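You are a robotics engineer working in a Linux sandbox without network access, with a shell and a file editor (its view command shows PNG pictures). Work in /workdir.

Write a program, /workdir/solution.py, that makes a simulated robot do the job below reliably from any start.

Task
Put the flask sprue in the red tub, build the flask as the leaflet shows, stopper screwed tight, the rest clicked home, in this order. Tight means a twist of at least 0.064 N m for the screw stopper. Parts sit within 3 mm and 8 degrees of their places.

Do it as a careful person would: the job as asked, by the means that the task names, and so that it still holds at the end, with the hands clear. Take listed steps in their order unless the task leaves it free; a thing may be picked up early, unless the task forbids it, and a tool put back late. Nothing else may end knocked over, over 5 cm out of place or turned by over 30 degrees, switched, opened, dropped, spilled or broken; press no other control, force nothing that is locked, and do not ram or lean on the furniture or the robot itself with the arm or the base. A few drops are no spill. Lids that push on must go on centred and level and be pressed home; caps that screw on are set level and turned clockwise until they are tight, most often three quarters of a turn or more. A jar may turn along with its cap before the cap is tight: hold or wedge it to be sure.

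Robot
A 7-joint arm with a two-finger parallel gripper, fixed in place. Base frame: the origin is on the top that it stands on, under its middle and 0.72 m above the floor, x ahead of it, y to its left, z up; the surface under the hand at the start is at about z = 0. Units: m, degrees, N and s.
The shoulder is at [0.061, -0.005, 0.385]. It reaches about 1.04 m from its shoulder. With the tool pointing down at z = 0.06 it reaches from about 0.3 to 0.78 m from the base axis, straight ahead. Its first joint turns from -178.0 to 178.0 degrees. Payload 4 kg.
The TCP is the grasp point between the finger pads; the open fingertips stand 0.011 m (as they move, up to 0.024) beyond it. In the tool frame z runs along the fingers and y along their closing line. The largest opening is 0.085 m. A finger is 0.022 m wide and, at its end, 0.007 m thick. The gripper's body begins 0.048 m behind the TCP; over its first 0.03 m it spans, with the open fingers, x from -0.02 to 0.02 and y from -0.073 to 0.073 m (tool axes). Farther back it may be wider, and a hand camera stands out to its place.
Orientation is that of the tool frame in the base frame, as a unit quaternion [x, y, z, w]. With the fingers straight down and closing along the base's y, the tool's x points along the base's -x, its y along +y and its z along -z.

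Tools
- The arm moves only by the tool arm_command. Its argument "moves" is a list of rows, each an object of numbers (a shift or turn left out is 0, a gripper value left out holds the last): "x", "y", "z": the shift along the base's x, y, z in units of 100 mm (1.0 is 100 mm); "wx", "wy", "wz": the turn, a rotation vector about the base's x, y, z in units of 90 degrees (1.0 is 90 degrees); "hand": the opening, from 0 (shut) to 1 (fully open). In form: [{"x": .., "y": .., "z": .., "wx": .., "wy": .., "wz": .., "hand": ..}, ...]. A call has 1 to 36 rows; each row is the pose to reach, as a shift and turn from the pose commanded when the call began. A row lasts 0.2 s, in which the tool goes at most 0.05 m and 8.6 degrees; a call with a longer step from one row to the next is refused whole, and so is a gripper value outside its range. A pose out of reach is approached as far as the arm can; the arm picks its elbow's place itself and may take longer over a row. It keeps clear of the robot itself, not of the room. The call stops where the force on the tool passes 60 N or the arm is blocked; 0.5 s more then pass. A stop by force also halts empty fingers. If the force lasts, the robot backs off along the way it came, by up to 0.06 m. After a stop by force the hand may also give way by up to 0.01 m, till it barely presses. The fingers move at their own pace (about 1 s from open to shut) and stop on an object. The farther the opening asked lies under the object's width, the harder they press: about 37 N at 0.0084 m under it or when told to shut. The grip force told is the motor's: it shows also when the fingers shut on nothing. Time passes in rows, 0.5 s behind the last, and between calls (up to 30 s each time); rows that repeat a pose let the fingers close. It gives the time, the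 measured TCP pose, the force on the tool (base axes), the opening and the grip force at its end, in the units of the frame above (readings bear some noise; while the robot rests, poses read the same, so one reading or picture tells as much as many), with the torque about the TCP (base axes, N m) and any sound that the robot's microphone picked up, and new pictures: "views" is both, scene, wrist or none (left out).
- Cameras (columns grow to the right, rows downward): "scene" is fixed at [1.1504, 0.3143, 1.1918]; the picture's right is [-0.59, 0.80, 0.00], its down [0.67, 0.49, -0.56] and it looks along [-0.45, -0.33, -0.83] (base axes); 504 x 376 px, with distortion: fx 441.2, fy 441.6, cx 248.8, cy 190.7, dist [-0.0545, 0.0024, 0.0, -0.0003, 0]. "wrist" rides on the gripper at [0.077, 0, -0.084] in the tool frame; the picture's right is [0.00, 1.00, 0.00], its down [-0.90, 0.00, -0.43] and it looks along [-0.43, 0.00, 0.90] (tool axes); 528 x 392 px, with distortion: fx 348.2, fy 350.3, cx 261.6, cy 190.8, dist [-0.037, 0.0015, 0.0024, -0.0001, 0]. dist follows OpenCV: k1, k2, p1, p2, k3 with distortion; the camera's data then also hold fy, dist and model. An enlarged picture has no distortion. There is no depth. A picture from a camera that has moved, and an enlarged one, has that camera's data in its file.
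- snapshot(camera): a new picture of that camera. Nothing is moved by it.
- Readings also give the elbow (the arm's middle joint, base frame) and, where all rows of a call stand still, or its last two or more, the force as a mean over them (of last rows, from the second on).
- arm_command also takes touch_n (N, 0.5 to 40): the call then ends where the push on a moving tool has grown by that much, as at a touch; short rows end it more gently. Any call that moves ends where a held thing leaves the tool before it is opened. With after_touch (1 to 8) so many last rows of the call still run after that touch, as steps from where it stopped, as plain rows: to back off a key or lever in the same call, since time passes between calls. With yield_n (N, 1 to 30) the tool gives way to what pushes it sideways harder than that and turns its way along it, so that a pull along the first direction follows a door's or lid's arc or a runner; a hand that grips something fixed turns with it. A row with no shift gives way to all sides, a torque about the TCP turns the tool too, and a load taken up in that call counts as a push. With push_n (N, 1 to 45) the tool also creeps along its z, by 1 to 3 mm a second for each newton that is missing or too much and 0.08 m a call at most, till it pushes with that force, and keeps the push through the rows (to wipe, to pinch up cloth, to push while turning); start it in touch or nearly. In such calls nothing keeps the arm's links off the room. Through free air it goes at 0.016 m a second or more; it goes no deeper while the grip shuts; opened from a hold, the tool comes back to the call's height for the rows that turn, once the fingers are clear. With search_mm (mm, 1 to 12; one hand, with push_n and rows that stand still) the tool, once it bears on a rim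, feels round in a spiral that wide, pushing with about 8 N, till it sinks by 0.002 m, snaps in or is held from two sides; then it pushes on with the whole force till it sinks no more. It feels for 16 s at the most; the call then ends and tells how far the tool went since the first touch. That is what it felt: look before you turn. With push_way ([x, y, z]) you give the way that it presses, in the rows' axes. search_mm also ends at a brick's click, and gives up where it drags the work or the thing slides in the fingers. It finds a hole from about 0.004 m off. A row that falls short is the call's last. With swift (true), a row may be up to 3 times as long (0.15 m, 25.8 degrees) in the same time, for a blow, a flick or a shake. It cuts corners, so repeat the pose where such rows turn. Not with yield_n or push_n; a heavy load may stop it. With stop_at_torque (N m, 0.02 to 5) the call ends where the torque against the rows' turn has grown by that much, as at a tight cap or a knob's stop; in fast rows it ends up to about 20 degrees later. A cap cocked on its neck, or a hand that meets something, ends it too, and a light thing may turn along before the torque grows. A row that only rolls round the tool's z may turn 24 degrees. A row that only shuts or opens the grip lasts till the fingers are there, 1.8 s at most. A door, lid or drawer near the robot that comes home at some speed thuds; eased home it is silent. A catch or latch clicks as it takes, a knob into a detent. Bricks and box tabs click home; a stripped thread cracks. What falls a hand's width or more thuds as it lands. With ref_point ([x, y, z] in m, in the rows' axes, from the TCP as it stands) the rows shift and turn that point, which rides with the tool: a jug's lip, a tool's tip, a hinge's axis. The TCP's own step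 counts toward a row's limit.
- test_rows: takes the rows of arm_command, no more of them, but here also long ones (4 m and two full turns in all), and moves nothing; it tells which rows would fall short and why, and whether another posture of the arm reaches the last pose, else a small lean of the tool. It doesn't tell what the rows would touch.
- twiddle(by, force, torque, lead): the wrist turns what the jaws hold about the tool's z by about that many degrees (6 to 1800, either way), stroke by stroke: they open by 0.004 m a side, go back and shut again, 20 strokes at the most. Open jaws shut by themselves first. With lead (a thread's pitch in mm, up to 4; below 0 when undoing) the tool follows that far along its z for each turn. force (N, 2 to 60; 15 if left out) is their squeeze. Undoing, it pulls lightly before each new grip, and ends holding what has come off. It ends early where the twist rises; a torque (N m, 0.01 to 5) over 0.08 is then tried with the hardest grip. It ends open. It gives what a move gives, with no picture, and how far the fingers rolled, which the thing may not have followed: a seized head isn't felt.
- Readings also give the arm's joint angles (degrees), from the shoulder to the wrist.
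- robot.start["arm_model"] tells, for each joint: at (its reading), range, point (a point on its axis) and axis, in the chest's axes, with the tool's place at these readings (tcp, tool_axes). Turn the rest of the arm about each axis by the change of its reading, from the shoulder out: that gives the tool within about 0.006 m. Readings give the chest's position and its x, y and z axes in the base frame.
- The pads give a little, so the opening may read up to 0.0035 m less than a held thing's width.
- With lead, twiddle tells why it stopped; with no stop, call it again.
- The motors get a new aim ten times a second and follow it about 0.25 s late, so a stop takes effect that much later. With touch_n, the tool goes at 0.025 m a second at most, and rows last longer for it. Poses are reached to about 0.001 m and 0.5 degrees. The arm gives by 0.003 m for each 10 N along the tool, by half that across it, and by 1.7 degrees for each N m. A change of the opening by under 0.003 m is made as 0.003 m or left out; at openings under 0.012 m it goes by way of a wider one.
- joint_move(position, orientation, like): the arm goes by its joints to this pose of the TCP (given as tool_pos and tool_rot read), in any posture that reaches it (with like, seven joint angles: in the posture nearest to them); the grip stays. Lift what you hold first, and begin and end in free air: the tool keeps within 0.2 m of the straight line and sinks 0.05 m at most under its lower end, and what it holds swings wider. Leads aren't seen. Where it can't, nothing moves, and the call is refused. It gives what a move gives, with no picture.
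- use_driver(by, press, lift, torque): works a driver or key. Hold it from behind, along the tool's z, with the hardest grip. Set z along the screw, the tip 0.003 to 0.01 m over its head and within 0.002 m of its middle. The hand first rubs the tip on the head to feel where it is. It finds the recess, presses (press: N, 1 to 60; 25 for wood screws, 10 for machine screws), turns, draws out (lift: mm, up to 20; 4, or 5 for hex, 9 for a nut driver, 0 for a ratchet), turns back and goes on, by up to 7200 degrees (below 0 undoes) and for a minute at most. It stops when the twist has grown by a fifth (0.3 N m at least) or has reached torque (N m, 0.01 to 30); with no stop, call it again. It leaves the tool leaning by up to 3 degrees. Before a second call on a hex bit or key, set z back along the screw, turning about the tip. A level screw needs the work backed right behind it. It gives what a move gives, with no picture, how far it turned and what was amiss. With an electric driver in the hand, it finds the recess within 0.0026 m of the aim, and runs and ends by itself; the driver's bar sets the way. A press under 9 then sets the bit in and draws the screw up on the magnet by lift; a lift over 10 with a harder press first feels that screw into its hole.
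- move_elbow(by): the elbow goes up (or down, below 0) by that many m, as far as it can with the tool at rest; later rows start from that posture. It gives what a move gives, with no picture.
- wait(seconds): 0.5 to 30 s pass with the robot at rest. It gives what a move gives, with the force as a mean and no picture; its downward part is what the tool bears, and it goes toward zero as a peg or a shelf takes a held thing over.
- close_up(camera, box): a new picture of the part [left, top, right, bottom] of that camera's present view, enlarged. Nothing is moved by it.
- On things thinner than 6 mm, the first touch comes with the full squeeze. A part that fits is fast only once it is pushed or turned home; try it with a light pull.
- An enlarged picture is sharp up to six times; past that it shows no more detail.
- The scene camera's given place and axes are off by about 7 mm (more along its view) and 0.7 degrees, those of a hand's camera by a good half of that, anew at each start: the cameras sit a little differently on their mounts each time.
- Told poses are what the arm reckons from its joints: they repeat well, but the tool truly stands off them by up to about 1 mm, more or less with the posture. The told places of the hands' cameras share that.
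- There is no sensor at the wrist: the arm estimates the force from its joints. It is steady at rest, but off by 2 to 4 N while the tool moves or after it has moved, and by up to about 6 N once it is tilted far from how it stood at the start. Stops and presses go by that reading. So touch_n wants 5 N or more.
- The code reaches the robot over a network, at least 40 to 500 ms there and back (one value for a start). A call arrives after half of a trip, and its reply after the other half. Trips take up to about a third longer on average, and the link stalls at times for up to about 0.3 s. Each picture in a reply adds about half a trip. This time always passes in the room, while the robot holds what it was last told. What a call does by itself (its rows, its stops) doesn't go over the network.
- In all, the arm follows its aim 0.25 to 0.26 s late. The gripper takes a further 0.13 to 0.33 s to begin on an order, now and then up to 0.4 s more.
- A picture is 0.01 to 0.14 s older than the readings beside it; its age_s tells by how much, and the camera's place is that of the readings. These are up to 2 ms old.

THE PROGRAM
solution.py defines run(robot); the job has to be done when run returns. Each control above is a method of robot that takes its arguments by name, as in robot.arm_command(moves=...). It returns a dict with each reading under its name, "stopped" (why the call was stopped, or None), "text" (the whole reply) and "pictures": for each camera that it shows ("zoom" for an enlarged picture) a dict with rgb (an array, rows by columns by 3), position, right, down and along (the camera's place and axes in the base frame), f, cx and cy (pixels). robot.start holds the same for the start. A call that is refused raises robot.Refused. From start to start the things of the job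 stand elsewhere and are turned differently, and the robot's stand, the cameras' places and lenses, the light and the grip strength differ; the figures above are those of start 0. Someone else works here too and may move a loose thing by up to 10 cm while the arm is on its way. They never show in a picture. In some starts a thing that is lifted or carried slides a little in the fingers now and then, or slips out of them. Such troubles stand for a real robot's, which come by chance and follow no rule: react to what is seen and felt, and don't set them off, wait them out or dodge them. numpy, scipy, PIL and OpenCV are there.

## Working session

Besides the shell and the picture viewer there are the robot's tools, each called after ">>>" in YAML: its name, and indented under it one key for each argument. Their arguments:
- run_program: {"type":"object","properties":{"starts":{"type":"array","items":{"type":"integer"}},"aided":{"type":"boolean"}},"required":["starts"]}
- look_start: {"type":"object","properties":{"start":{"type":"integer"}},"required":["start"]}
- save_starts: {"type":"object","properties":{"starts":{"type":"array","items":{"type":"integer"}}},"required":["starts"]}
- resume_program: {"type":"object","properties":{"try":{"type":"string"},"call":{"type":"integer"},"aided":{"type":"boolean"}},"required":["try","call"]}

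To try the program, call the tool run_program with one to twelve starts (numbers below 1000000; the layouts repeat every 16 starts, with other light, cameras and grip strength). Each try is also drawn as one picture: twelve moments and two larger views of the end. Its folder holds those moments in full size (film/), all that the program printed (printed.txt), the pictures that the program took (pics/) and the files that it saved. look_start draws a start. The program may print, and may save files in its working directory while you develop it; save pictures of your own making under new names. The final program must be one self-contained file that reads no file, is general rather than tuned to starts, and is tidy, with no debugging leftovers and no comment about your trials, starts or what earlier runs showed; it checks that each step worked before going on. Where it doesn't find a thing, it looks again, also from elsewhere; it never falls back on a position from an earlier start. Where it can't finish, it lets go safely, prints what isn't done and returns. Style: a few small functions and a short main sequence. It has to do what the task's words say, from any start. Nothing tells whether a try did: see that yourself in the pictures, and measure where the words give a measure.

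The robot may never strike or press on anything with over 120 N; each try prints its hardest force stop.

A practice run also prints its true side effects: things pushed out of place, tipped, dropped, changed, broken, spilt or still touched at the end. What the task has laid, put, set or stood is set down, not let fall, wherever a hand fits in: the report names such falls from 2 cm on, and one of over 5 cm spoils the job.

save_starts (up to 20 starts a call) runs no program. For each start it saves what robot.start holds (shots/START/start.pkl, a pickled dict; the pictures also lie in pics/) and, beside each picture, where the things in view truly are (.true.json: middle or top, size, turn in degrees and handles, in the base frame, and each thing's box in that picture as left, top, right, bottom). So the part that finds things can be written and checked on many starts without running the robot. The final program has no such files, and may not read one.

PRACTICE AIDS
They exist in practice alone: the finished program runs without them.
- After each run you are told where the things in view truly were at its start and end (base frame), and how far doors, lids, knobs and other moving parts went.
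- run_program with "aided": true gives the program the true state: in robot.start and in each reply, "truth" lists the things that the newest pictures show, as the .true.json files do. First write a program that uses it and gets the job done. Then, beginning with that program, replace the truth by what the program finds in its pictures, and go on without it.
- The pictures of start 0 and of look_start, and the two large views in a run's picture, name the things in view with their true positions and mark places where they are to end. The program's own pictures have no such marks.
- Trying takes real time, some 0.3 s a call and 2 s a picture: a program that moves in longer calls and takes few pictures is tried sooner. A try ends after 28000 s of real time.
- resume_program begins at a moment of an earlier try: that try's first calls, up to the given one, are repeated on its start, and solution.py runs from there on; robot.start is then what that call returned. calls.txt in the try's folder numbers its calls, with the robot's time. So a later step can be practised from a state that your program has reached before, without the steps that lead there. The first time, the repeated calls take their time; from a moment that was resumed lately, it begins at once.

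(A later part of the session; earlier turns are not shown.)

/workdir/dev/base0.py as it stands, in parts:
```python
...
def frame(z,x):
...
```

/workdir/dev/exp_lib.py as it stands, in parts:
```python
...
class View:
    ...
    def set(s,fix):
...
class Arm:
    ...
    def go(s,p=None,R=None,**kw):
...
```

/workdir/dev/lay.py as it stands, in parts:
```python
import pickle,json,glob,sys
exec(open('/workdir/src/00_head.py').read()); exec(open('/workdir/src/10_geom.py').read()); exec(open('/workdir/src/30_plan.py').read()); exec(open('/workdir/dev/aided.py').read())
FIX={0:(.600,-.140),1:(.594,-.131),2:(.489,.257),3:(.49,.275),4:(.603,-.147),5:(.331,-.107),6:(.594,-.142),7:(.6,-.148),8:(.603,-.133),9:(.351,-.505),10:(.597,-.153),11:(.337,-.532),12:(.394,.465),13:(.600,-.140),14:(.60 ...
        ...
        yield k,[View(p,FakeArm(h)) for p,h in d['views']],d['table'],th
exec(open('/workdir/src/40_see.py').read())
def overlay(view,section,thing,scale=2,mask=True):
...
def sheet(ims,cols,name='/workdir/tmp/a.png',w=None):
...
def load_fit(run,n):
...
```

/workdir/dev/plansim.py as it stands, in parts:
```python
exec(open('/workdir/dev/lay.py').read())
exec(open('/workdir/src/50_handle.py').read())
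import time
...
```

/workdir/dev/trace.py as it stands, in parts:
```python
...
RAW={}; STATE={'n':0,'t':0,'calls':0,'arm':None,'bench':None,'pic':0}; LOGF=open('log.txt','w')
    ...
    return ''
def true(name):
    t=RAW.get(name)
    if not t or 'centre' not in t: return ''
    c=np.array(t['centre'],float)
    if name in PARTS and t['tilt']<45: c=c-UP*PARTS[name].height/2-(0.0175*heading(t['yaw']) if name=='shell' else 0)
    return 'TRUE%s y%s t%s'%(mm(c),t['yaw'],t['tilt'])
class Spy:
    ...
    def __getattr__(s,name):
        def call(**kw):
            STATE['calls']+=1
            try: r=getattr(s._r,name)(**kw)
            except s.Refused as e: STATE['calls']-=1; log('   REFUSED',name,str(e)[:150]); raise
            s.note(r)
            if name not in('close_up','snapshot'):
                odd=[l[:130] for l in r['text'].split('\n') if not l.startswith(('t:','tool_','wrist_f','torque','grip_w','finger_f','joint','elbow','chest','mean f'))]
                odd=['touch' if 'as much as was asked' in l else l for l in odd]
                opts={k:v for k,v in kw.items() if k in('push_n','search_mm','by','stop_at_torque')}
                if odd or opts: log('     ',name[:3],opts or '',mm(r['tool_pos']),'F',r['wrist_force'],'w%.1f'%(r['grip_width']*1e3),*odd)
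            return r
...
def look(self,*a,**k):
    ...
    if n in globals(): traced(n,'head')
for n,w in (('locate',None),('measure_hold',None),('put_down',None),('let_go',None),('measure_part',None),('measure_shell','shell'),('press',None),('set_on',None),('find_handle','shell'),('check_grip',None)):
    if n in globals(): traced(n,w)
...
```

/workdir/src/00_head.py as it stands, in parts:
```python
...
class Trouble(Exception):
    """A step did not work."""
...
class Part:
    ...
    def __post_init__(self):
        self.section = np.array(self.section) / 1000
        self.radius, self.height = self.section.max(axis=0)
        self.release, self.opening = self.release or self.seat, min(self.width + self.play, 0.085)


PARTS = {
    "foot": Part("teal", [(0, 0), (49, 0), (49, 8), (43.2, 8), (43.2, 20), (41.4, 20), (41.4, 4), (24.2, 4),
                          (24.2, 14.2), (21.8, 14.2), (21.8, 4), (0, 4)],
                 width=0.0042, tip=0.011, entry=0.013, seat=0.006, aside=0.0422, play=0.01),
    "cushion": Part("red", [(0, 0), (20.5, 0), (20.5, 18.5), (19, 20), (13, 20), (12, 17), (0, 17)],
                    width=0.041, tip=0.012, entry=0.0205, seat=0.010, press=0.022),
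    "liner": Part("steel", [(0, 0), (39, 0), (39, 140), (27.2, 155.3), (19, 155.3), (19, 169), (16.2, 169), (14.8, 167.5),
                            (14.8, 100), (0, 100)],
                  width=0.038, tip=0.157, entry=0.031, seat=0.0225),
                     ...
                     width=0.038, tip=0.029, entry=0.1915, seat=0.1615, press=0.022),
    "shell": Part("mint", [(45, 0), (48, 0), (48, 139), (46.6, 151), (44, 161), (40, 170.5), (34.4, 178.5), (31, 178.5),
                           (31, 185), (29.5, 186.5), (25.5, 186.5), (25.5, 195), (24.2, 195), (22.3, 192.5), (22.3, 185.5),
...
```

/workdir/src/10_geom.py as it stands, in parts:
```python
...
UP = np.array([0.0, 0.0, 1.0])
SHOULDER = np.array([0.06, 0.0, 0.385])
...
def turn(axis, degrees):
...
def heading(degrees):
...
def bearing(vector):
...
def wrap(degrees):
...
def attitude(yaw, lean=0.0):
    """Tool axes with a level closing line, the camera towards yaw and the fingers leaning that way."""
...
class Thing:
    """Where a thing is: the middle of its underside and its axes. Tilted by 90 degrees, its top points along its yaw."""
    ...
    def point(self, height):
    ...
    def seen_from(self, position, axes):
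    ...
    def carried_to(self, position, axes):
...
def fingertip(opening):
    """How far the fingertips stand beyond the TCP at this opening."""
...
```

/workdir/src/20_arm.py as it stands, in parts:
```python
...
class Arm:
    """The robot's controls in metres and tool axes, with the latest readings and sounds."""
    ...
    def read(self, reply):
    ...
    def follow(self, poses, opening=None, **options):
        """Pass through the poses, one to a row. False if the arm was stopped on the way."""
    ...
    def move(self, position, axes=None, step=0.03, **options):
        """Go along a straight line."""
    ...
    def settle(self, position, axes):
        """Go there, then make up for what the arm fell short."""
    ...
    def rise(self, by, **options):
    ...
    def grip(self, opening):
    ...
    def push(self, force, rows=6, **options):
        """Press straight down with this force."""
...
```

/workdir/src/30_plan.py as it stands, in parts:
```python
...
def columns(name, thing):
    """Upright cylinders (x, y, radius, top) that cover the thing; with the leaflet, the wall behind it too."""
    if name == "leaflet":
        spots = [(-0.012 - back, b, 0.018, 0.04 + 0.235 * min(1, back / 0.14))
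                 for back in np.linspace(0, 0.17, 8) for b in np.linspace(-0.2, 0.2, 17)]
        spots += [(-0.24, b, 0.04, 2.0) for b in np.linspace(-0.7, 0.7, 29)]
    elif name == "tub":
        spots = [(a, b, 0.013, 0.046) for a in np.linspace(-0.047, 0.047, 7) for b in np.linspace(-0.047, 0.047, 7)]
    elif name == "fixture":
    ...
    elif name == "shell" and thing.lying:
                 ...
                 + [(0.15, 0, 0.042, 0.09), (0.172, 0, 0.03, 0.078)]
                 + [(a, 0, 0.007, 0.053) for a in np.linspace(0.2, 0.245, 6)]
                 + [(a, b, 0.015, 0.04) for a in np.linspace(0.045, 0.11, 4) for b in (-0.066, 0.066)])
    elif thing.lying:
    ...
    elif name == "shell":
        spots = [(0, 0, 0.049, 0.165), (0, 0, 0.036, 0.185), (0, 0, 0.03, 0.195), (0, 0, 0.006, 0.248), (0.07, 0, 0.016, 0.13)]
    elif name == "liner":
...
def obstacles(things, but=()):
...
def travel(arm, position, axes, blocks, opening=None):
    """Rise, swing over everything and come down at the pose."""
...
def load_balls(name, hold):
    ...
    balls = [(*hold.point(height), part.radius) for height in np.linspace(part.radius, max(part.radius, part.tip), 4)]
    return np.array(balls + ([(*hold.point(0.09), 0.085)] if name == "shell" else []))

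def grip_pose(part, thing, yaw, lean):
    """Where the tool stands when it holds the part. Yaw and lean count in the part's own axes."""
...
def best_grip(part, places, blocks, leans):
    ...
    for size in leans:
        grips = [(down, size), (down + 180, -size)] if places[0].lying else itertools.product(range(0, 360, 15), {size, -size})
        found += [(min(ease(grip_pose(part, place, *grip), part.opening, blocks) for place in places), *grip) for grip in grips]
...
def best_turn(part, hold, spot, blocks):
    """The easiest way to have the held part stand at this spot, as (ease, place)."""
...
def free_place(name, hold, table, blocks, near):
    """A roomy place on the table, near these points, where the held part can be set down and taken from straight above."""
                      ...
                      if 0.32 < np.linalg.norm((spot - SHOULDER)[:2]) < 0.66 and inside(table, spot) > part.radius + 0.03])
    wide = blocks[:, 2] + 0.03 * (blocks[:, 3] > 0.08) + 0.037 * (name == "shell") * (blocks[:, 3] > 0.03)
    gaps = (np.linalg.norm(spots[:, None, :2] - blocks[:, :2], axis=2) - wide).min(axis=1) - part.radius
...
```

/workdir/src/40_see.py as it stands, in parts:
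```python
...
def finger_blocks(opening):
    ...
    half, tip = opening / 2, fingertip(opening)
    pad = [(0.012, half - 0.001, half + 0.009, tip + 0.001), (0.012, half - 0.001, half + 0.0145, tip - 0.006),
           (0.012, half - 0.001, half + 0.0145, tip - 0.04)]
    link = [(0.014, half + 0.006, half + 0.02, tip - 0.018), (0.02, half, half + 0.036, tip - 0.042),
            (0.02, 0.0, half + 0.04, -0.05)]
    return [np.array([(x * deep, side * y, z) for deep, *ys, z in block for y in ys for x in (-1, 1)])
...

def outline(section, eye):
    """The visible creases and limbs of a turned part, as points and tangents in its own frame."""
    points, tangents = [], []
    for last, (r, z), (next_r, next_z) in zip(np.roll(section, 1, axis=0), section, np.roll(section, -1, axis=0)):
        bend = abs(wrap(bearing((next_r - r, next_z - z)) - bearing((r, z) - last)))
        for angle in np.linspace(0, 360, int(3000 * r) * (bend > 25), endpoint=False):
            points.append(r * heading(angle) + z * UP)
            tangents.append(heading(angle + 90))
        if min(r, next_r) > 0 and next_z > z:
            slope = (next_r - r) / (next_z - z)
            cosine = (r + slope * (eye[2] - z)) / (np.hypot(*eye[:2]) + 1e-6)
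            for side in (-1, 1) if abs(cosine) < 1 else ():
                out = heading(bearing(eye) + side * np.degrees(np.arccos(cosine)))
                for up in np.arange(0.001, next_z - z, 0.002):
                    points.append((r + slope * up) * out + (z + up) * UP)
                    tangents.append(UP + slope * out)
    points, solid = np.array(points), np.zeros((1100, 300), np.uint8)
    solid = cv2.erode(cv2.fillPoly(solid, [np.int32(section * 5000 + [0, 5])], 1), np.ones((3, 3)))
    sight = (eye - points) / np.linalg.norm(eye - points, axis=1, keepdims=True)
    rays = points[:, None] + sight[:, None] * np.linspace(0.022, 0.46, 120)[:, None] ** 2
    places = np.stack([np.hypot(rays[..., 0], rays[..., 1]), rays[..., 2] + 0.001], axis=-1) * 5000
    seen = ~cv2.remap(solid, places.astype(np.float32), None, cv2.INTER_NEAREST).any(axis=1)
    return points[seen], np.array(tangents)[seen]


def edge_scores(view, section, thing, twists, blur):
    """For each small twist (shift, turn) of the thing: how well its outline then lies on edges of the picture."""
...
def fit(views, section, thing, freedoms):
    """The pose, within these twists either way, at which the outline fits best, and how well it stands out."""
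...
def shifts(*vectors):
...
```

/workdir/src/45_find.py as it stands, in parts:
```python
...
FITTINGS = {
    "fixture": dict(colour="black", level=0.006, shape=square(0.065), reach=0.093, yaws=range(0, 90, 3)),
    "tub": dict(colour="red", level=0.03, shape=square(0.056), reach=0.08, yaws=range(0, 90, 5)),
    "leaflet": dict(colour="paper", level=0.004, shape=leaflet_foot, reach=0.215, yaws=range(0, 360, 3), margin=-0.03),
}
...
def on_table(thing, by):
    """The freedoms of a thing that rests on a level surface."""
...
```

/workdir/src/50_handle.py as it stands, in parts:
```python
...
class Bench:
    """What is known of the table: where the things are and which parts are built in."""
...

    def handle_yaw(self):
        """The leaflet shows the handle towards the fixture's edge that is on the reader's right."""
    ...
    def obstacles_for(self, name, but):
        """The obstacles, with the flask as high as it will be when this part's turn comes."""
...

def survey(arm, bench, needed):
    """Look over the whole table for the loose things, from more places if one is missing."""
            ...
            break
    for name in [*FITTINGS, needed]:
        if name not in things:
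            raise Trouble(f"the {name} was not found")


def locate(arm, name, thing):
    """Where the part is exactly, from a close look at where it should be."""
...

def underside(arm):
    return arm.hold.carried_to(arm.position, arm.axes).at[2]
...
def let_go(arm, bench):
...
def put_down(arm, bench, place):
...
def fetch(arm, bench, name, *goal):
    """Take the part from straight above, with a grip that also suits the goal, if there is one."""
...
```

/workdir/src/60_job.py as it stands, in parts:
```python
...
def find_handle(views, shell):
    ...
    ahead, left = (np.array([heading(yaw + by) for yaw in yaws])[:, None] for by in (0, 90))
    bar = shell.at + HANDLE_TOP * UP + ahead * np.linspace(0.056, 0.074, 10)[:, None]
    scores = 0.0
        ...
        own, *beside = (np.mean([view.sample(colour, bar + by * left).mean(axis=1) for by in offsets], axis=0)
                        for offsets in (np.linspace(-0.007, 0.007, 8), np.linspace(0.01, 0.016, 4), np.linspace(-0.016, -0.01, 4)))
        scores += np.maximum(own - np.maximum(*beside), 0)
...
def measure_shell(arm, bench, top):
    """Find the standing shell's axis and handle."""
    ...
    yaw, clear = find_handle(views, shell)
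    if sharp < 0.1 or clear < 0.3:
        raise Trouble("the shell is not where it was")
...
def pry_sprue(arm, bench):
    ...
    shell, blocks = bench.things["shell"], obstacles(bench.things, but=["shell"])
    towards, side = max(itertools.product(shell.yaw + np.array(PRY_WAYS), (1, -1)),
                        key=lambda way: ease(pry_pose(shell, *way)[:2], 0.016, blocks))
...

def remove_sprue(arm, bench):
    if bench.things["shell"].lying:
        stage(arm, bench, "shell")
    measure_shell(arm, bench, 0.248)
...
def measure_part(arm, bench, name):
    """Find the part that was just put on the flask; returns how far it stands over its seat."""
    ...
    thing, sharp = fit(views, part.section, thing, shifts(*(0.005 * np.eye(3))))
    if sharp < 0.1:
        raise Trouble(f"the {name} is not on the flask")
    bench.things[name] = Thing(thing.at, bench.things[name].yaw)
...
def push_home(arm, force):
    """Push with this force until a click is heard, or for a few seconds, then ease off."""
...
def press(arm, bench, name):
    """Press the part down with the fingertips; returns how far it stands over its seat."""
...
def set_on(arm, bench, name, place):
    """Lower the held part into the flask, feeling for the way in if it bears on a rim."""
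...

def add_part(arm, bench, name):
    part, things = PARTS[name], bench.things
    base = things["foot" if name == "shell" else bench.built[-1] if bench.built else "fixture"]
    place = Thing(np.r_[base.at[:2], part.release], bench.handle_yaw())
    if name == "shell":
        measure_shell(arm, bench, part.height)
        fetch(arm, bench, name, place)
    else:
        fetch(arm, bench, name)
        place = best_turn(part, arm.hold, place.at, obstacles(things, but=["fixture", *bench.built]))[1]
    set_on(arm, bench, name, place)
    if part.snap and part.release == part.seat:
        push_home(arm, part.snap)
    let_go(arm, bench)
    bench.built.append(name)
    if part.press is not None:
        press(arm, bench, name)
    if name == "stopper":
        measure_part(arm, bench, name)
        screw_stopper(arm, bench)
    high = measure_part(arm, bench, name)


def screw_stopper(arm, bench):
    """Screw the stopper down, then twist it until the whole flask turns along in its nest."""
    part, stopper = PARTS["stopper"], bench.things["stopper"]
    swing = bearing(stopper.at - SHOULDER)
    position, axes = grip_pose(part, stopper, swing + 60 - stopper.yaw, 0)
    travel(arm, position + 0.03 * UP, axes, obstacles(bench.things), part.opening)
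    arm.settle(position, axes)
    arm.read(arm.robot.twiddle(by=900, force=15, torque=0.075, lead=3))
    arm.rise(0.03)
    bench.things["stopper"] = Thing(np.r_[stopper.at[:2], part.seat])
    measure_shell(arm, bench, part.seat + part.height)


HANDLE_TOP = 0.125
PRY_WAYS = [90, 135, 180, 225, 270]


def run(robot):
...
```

View /workdir/tmp/a.png

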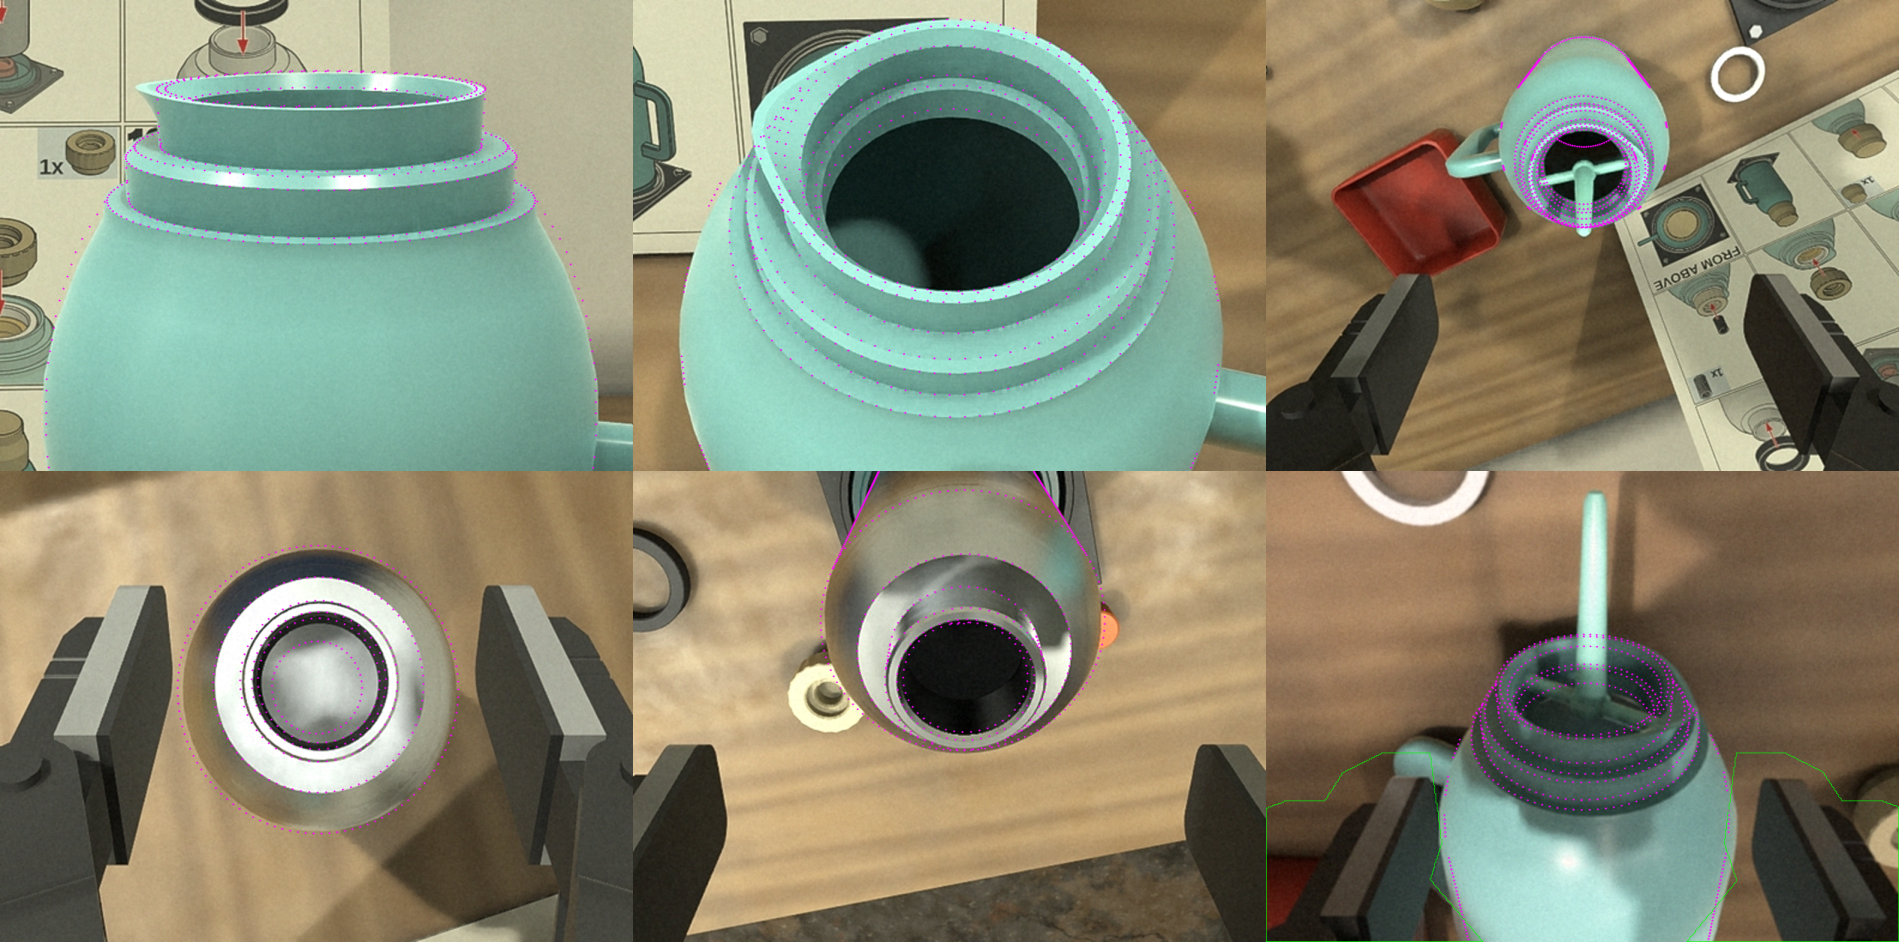

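```bash
cd /workdir && python - <<'E'
s=open('src/00_head.py').read()
s=s.replace("(48, 139), (46.6, 151), (44, 161), (40, 170.5)","(48, 138), (46.3, 150), (43.2, 160), (39, 170)")
s=s.replace("[(0, 0), (39, 0), (39, 140), (27.2, 155.3)","[(0, 0), (39, 0), (39, 131), (37, 141), (33, 149), (27.2, 155.3)")
s=s.replace('''(16.2, 169), (14.8, 167.5),
                            (14.8, 100), (0, 100)]''','''
                            (16.2, 169), (14.8, 167.5), (14.8, 156), (36, 130), (36, 10), (0, 10)]''').replace("(19, 169), \n","(19, 169),\n")
open('src/00_head.py','w').write(s)
s=open('src/40_see.py').read()
a=s.index('def outline'); b=s.index('def edge_scores')
s=s[:a]+'''def outline(section, eye):
    """The visible creases and limbs of a turned part, as points and tangents in its own frame."""
    points, tangents, sides = [], [], np.roll(section, -1, axis=0) - section
    for (r, z), before, (wider, higher) in zip(section, np.roll(sides, 1, axis=0), sides):
        outs = np.array([heading(angle) for angle in np.linspace(0, 360, int(3000 * r), endpoint=False)]).reshape(-1, 3)
        facing = [up * (outs @ eye - r) - out * (eye[2] - z) for out, up in (before, (wider, higher))]
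        outs = outs[(facing[0] * facing[1] < 0) | (abs(wrap(bearing((wider, higher)) - bearing(before))) > 25)]
        points += list(r * outs + z * UP)
        tangents += list(np.cross(UP, outs))
        cosine = (r + wider / higher * (eye[2] - z)) / (np.hypot(*eye[:2]) + 1e-6) if r > 0 and higher > 0 else 1.0
        for side in (-1, 1) if abs(cosine) < 1 else ():
            out = heading(bearing(eye) + side * np.degrees(np.arccos(cosine)))
            for up in np.arange(0.001, higher, 0.002):
                points.append((r + wider / higher * up) * out + (z + up) * UP)
                tangents.append(UP + wider / higher * out)
    points, solid = np.array(points), np.zeros((1100, 300), np.uint8)
    solid = cv2.erode(cv2.fillPoly(solid, [np.int32(section * 5000 + [0, 5])], 1), np.ones((3, 3)))
    sight = (eye - points) / np.linalg.norm(eye - points, axis=1, keepdims=True)
    rays = points[:, None] + sight[:, None] * np.linspace(0.022, 0.46, 120)[:, None] ** 2
    places = np.stack([np.hypot(rays[..., 0], rays[..., 1]), rays[..., 2] + 0.001], axis=-1) * 5000
    seen = ~cv2.remap(solid, places.astype(np.float32), None, cv2.INTER_NEAREST).any(axis=1)
    return points[seen], np.array(tangents)[seen]


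'''+s[b:]
s=s.replace('''    link = [(0.014, half + 0.006, half + 0.02, tip - 0.018), (0.02, half, half + 0.036, tip - 0.042),
            (0.02, 0.0, half + 0.04, -0.05)]''','''    link = [(0.012, half + 0.006, half + 0.018, tip - 0.018), (0.018, half + 0.004, half + 0.034, tip - 0.042),
            (0.02, 0.008, half + 0.04, -0.06)]''')
s=s.replace("pad = [(0.012, half - 0.001, half + 0.009, tip + 0.001), (0.012,","pad = [(0.011, half - 0.001, half + 0.009, tip), (0.012,")
open('src/40_see.py','w').write(s)

s=open('src/30_plan.py').read()
s=s.replace("(0.07, 0, 0.016, 0.13)]","(0.06, 0, 0.012, 0.143), (0.078, 0, 0.012, 0.143)]")
s=s.replace("[(0, 0, 0.049, 0.165), (0, 0, 0.036, 0.185), (0, 0, 0.03, 0.195), (0, 0, 0.006, 0.248), ","[(0, 0, 0.049, 0.17), (0, 0, 0.038, 0.187), (0, 0, 0.03, 0.195), (0, 0, 0.006, 0.248),\n                 ")
s=s.replace("for a in np.linspace(0.045, 0.11, 4) for b in (-0.066, 0.066)","for a in np.linspace(0.055, 0.13, 5) for b in (-0.066, 0.066)")
s=s.replace("(*hold.point(0.09), 0.085)","(*hold.point(0.09), 0.088)").replace("0.037 * (name","0.04 * (name")
open('src/30_plan.py','w').write(s)

s=open('src/50_handle.py').read()
a=s.index('def locate'); b=s.index('def underside')
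s=s[:a]+'''def locate(arm, name, thing, within=0.01):
    """Where the part is exactly, from a close look at where it should be."""
    part = PARTS[name]
    view = arm.look(thing.point(part.tip), 2 * part.radius + 0.04)
    found, sharp = fit([view], part.section, thing, on_table(thing, within))
    if sharp < part.sharp or np.linalg.norm(found.point(part.tip) - thing.point(part.tip)) > 1.3 * within:
        raise Trouble(f"the {name} is not where it was")
    return found


def check_grip(arm):
    if abs(arm.opening - PARTS[arm.holding].width) > 0.003:
        raise Trouble(f"the {arm.holding} is not held")


def pick_up(arm, bench, name, yaw, lean):
    part, things = PARTS[name], bench.things
    above = (0.06 if things[name].lying else max(0.04, part.height - part.tip + 0.015)) * UP
    position, axes = grip_pose(part, things[name], yaw, lean)
    travel(arm, position + above, axes, obstacles(things), part.opening)
    things[name] = locate(arm, name, things[name])
    position, axes = grip_pose(part, things[name], yaw, lean)
    arm.settle(position + above - 0.005 * UP, axes)
    arm.move(position, axes, step=0.005, touch_n=9)
    if arm.position[2] > position[2] + 0.002:
        raise Trouble(f"the fingers met something on their way to the {name}")
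    things[name] = locate(arm, name, things[name], within=0.004)
    arm.move(*grip_pose(part, things[name], yaw, lean))
    arm.grip(max(part.width - (0.009 if part.height > 0.1 else 0.005), 0.0))
    arm.holding, arm.hold = name, things.pop(name).seen_from(arm.position, arm.axes)
    arm.hold.at[1] -= arm.hold.point(part.tip)[1] + part.aside
    arm.rise(0.03, step=0.008)
    check_grip(arm)


def measure_hold(arm):
    """See how the part sits in the fingers now."""
    part, thing = PARTS[arm.holding], arm.hold.carried_to(arm.position, arm.axes)
    view = arm.look(thing.point(part.tip), 2 * part.radius + 0.03)
    found, sharp = fit([view], part.section, thing, shifts(0.006 * arm.axes[:, 0], 0.006 * arm.axes[:, 2]))
    if sharp > part.sharp and np.linalg.norm(found.at - thing.at) > 0.002:
        arm.hold = found.seen_from(arm.position, arm.axes)
    return found, sharp


'''+s[b:]
s=s.replace('def survey(arm, bench, needed):','def survey(arm, bench):')
s=s.replace('''    for name in [*FITTINGS, needed]:
        if name not in things:
            raise Trouble(f"the {name} was not found")
''','''    bench.require(*FITTINGS)
''')
s=s.replace('''    def handle_yaw(self):''','''    def require(self, *names):
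        for name in names:
            if name not in self.things:
                raise Trouble(f"the {name} was not found")

    def handle_yaw(self):''')
open('src/50_handle.py','w').write(s)

s=open('src/00_head.py').read()
s=s.replace('''        self.release, self.opening''','''        self.sharp = 0.07 if self.height > 0.18 else 0.12
        self.release, self.opening''')
open('src/00_head.py','w').write(s)

s=open('src/60_job.py').read()
s=s.replace("shell.at + HANDLE_TOP * UP + ahead * np.linspace(0.056, 0.074, 10)","shell.at + 0.134 * UP + ahead * np.linspace(0.056, 0.078, 10)")
s=s.replace('''for offsets in (np.linspace(-0.007, 0.007, 8), np.linspace(0.01, 0.016, 4), np.linspace(-0.016, -0.01, 4)))''','''for offsets in (np.linspace(-0.007, 0.007, 8), np.linspace(0.008, 0.012, 4), np.linspace(-0.012, -0.008, 4)))''')
s=s.replace("shell.yaw + np.array(PRY_WAYS)","range(0, 360, 15)")
s=s.replace('''    if sharp < 0.1 or clear < 0.3:''','''    if sharp < PARTS["shell"].sharp or clear < 0.2:''')
s=s.replace('''    if sharp < 0.1:
        raise Trouble(f"the {name} is not on the flask")''','''    if sharp < part.sharp:
        raise Trouble(f"the {name} is not on the flask")''')
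s=s.replace('''def remove_sprue(arm, bench):
''','''def remove_sprue(arm, bench):
    bench.require("shell")
''')
a=s.index('def add_part')
s=s[:a]+'''def add_part(arm, bench, name):
    part, things = PARTS[name], bench.things
    bench.require(name)
    base = things["foot" if name == "shell" else bench.built[-1] if bench.built else "fixture"]
    place = Thing(np.r_[base.at[:2], part.release], bench.handle_yaw())
    if name == "shell":
        measure_shell(arm, bench, part.height)
        fetch(arm, bench, name, place)
    else:
        fetch(arm, bench, name)
        place = best_turn(part, arm.hold, place.at, obstacles(things, but=["fixture", *bench.built]))[1]
    set_on(arm, bench, name, place)
    if part.snap and part.release == part.seat:
        push_home(arm, part.snap)
    let_go(arm, bench)
    bench.built.append(name)
    if part.press is not None:
        press(arm, bench, name)
    if name == "stopper":
        measure_part(arm, bench, name)
        screw_stopper(arm, bench)
    high = measure_part(arm, bench, name)


def twist(arm, bench, position, width, by, **options):
    """Grip the flask on its axis, turn the hand by this angle and let go."""
    axes = attitude(bearing(position - SHOULDER) - by / 2)
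    travel(arm, position + 0.04 * UP, axes, obstacles(bench.things), width + 0.014)
    arm.settle(position, axes)
    arm.grip(width - 0.009)
    if options:
        arm.push(options["push_n"], rows=3)
    arm.follow([(arm.position, turn(UP, angle) @ arm.axes) for angle in np.linspace(0, by, int(abs(by) / 2.5) + 2)[1:]], **options)
    if options:
        arm.push(2, rows=3)
    arm.grip(width + 0.014)
    arm.rise(0.04)


def screw_stopper(arm, bench):
    """Screw the stopper down, then twist it under a push until the whole flask turns along in its nest."""
    part, things = PARTS["stopper"], bench.things
    position, axes = grip_pose(part, things["stopper"], bearing(things["stopper"].at - SHOULDER) + 60 - things["stopper"].yaw, 0)
    travel(arm, position + 0.03 * UP, axes, obstacles(things), part.opening)
    arm.settle(position, axes)
    arm.read(arm.robot.twiddle(by=660, force=15, torque=0.075, lead=3))
    arm.rise(0.03)
    things["stopper"] = Thing(np.r_[things["stopper"].at[:2], part.seat])
    for _ in range(10):
        measure_shell(arm, bench, part.seat + part.height)
        before = things["shell"].yaw
        twist(arm, bench, things["shell"].at * [1, 1, 0] + (part.seat + part.tip + fingertip(part.width)) * UP, part.width, -60,
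              push_n=10, push_way=[0, 0, -1], stop_at_torque=0.2)
        measure_shell(arm, bench, part.seat + part.height)
        if wrap(before - things["shell"].yaw) > 2.0:
            break
    for _ in range(3):
        off = wrap(bench.handle_yaw() - things["shell"].yaw)
        if abs(off) < 2.5:
            break
        twist(arm, bench, things["shell"].point(0.1805 + fingertip(0.062)), 0.062, off)
        measure_shell(arm, bench, part.seat + part.height)


def recover(arm, bench):
    """Free the hand without dropping anything and lift it clear."""
    if arm.holding in PARTS and abs(arm.opening - PARTS[arm.holding].width) < 0.003:
        arm.rise(0.04)
        name = arm.holding
        put_down(arm, bench, free_place(name, arm.hold, bench.table, bench.obstacles_for(name, but=[]), [arm.position * [1, 1, 0]]))
    else:
        arm.holding = None
        arm.grip(min(arm.opening + 0.008, 0.085))
        arm.rise(0.05)


def attempt(step, arm, bench, *arguments):
    """Do the step; after a mishap, free the hand, look over the table and try again."""
    for left in (3, 2, 1, 0):
        try:
            return step(arm, bench, *arguments)
        except Trouble:
            recover(arm, bench)
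            if not left:
                raise
            survey(arm, bench)


def run(robot):
    arm, bench = Arm(robot), Bench(robot)
    survey(arm, bench)
    attempt(remove_sprue, arm, bench)
    for name in PARTS:
        if name == "liner":
            attempt(clear_fixture, arm, bench)
        attempt(add_part, arm, bench, name)
'''
open('src/60_job.py','w').write(s)
s=open('dev/trace.py').read()
s=s.replace(",('check_grip',None)",",('twist','stopper')").replace("def true(name):\n","def true(name):\n    if name=='stopper' and 'shell' in RAW and 'stopper' in STATE['bench'].built: return true1(name)+' shell y%s'%RAW['shell']['yaw']\n    return true1(name)\ndef true1(name):\n")
s=s.replace("if odd or opts: log","if odd or (opts and set(opts)!={'push_n'}) or opts.get('push_n',0)>10: log")
open('dev/trace.py','w').write(s)
E
cat > tmp/t.py <<'E'
exec(open('/workdir/dev/lay.py').read())
ims=[]
for n in (1,8,13,9,3,15):
    d=load_fit(38,n); sec=PARTS[d['name']].section; th,s=fit(d['views'],sec,d['after'],d['freedoms']); print(th.at,s); ims.append(overlay(d['views'][0],sec,th))
    if n==1: print(th.at)
sheet(ims,3,w=600)
E
python tmp/t.py; ./build.sh dev/trace.py
```

```text
[ 0.40220591 -0.17719829  0.        ] 0.13318584675700879
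[ 0.40220591 -0.17719829  0.        ]
[ 0.90432692 -0.33953332  0.        ] 0.3696741191023388
[ 0.60107702 -0.13889563  0.02368707] 0.26424126158566524
[0.61478201 0.00530907 0.03067297] 0.25258427739672645
[ 0.60018533 -0.13968982  0.0227098 ] 0.26123029608184
[ 0.60051525 -0.13906559  0.20106158] 0.3364675214096836
```

```bash
cd /workdir && wc -l src/*.py dev/*
```

```text
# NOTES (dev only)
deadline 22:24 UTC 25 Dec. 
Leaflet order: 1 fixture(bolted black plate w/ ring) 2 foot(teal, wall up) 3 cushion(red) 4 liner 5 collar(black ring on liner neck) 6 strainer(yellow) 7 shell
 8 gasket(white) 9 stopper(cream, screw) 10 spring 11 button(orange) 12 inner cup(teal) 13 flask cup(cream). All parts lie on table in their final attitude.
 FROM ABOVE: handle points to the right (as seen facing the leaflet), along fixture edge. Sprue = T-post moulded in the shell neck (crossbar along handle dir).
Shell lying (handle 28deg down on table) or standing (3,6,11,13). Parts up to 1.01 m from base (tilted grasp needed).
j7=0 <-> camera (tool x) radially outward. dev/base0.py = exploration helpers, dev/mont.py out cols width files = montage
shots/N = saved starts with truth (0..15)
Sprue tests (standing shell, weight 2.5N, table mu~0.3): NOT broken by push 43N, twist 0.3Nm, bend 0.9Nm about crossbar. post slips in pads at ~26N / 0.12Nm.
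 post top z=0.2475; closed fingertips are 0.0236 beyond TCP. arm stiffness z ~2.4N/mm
Profiles mm (r,z): foot base r49 z0-8, wall 41.4-43.2 top20, floor~5, inner ring 21.8-24.2 top14.2 | cushion r20.5 chamf 19@20 dish 13@20,12@17 | liner r39, shoulder flat r27.2@155.3, neck r19 top169 inner 14.8/16.2
 collar 27/19.4 h10 | strainer flange 19.1 z30-36,18.2@37, inner13, body14.4 | spring 6.6/4.2 h20 | inner cup 25, 23.2@30 | gasket 22/16.4 h8 | stopper r21 z11-25 recess 12.4/11.4 floor20 hole7
 button 11, 10@16 | cup 34.6 z0-22, 28.8@50, 27.1@52.  Fixture bolts at +-53.2mm (bright hex tops z~8) -> hand-eye calibration targets (need lateral offsets too).
close_up returns no readings. Real time ~0.25 s per sim s + 2 s/picture. Elbow wanders when rolling the tool in rows; joint_move(like) resets.
   87 src/00_head.py
  104 src/10_geom.py
   83 src/20_arm.py
  152 src/30_plan.py
  169 src/40_see.py
  140 src/45_find.py
  170 src/50_handle.py
  257 src/60_job.py
   17 dev/aided.py
   47 dev/base0.py
   35 dev/cal0.py
  144 dev/exp_lib.py
    6 dev/fits.py
   44 dev/lay.py
    3 dev/log.sh
   35 dev/mech.py
   22 dev/mech2.py
   12 dev/mont.py
   35 dev/plansim.py
   29 dev/prof.py
    1 dev/start13.py
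    3 dev/state.sh
  102 dev/trace.py
 1697 total
```

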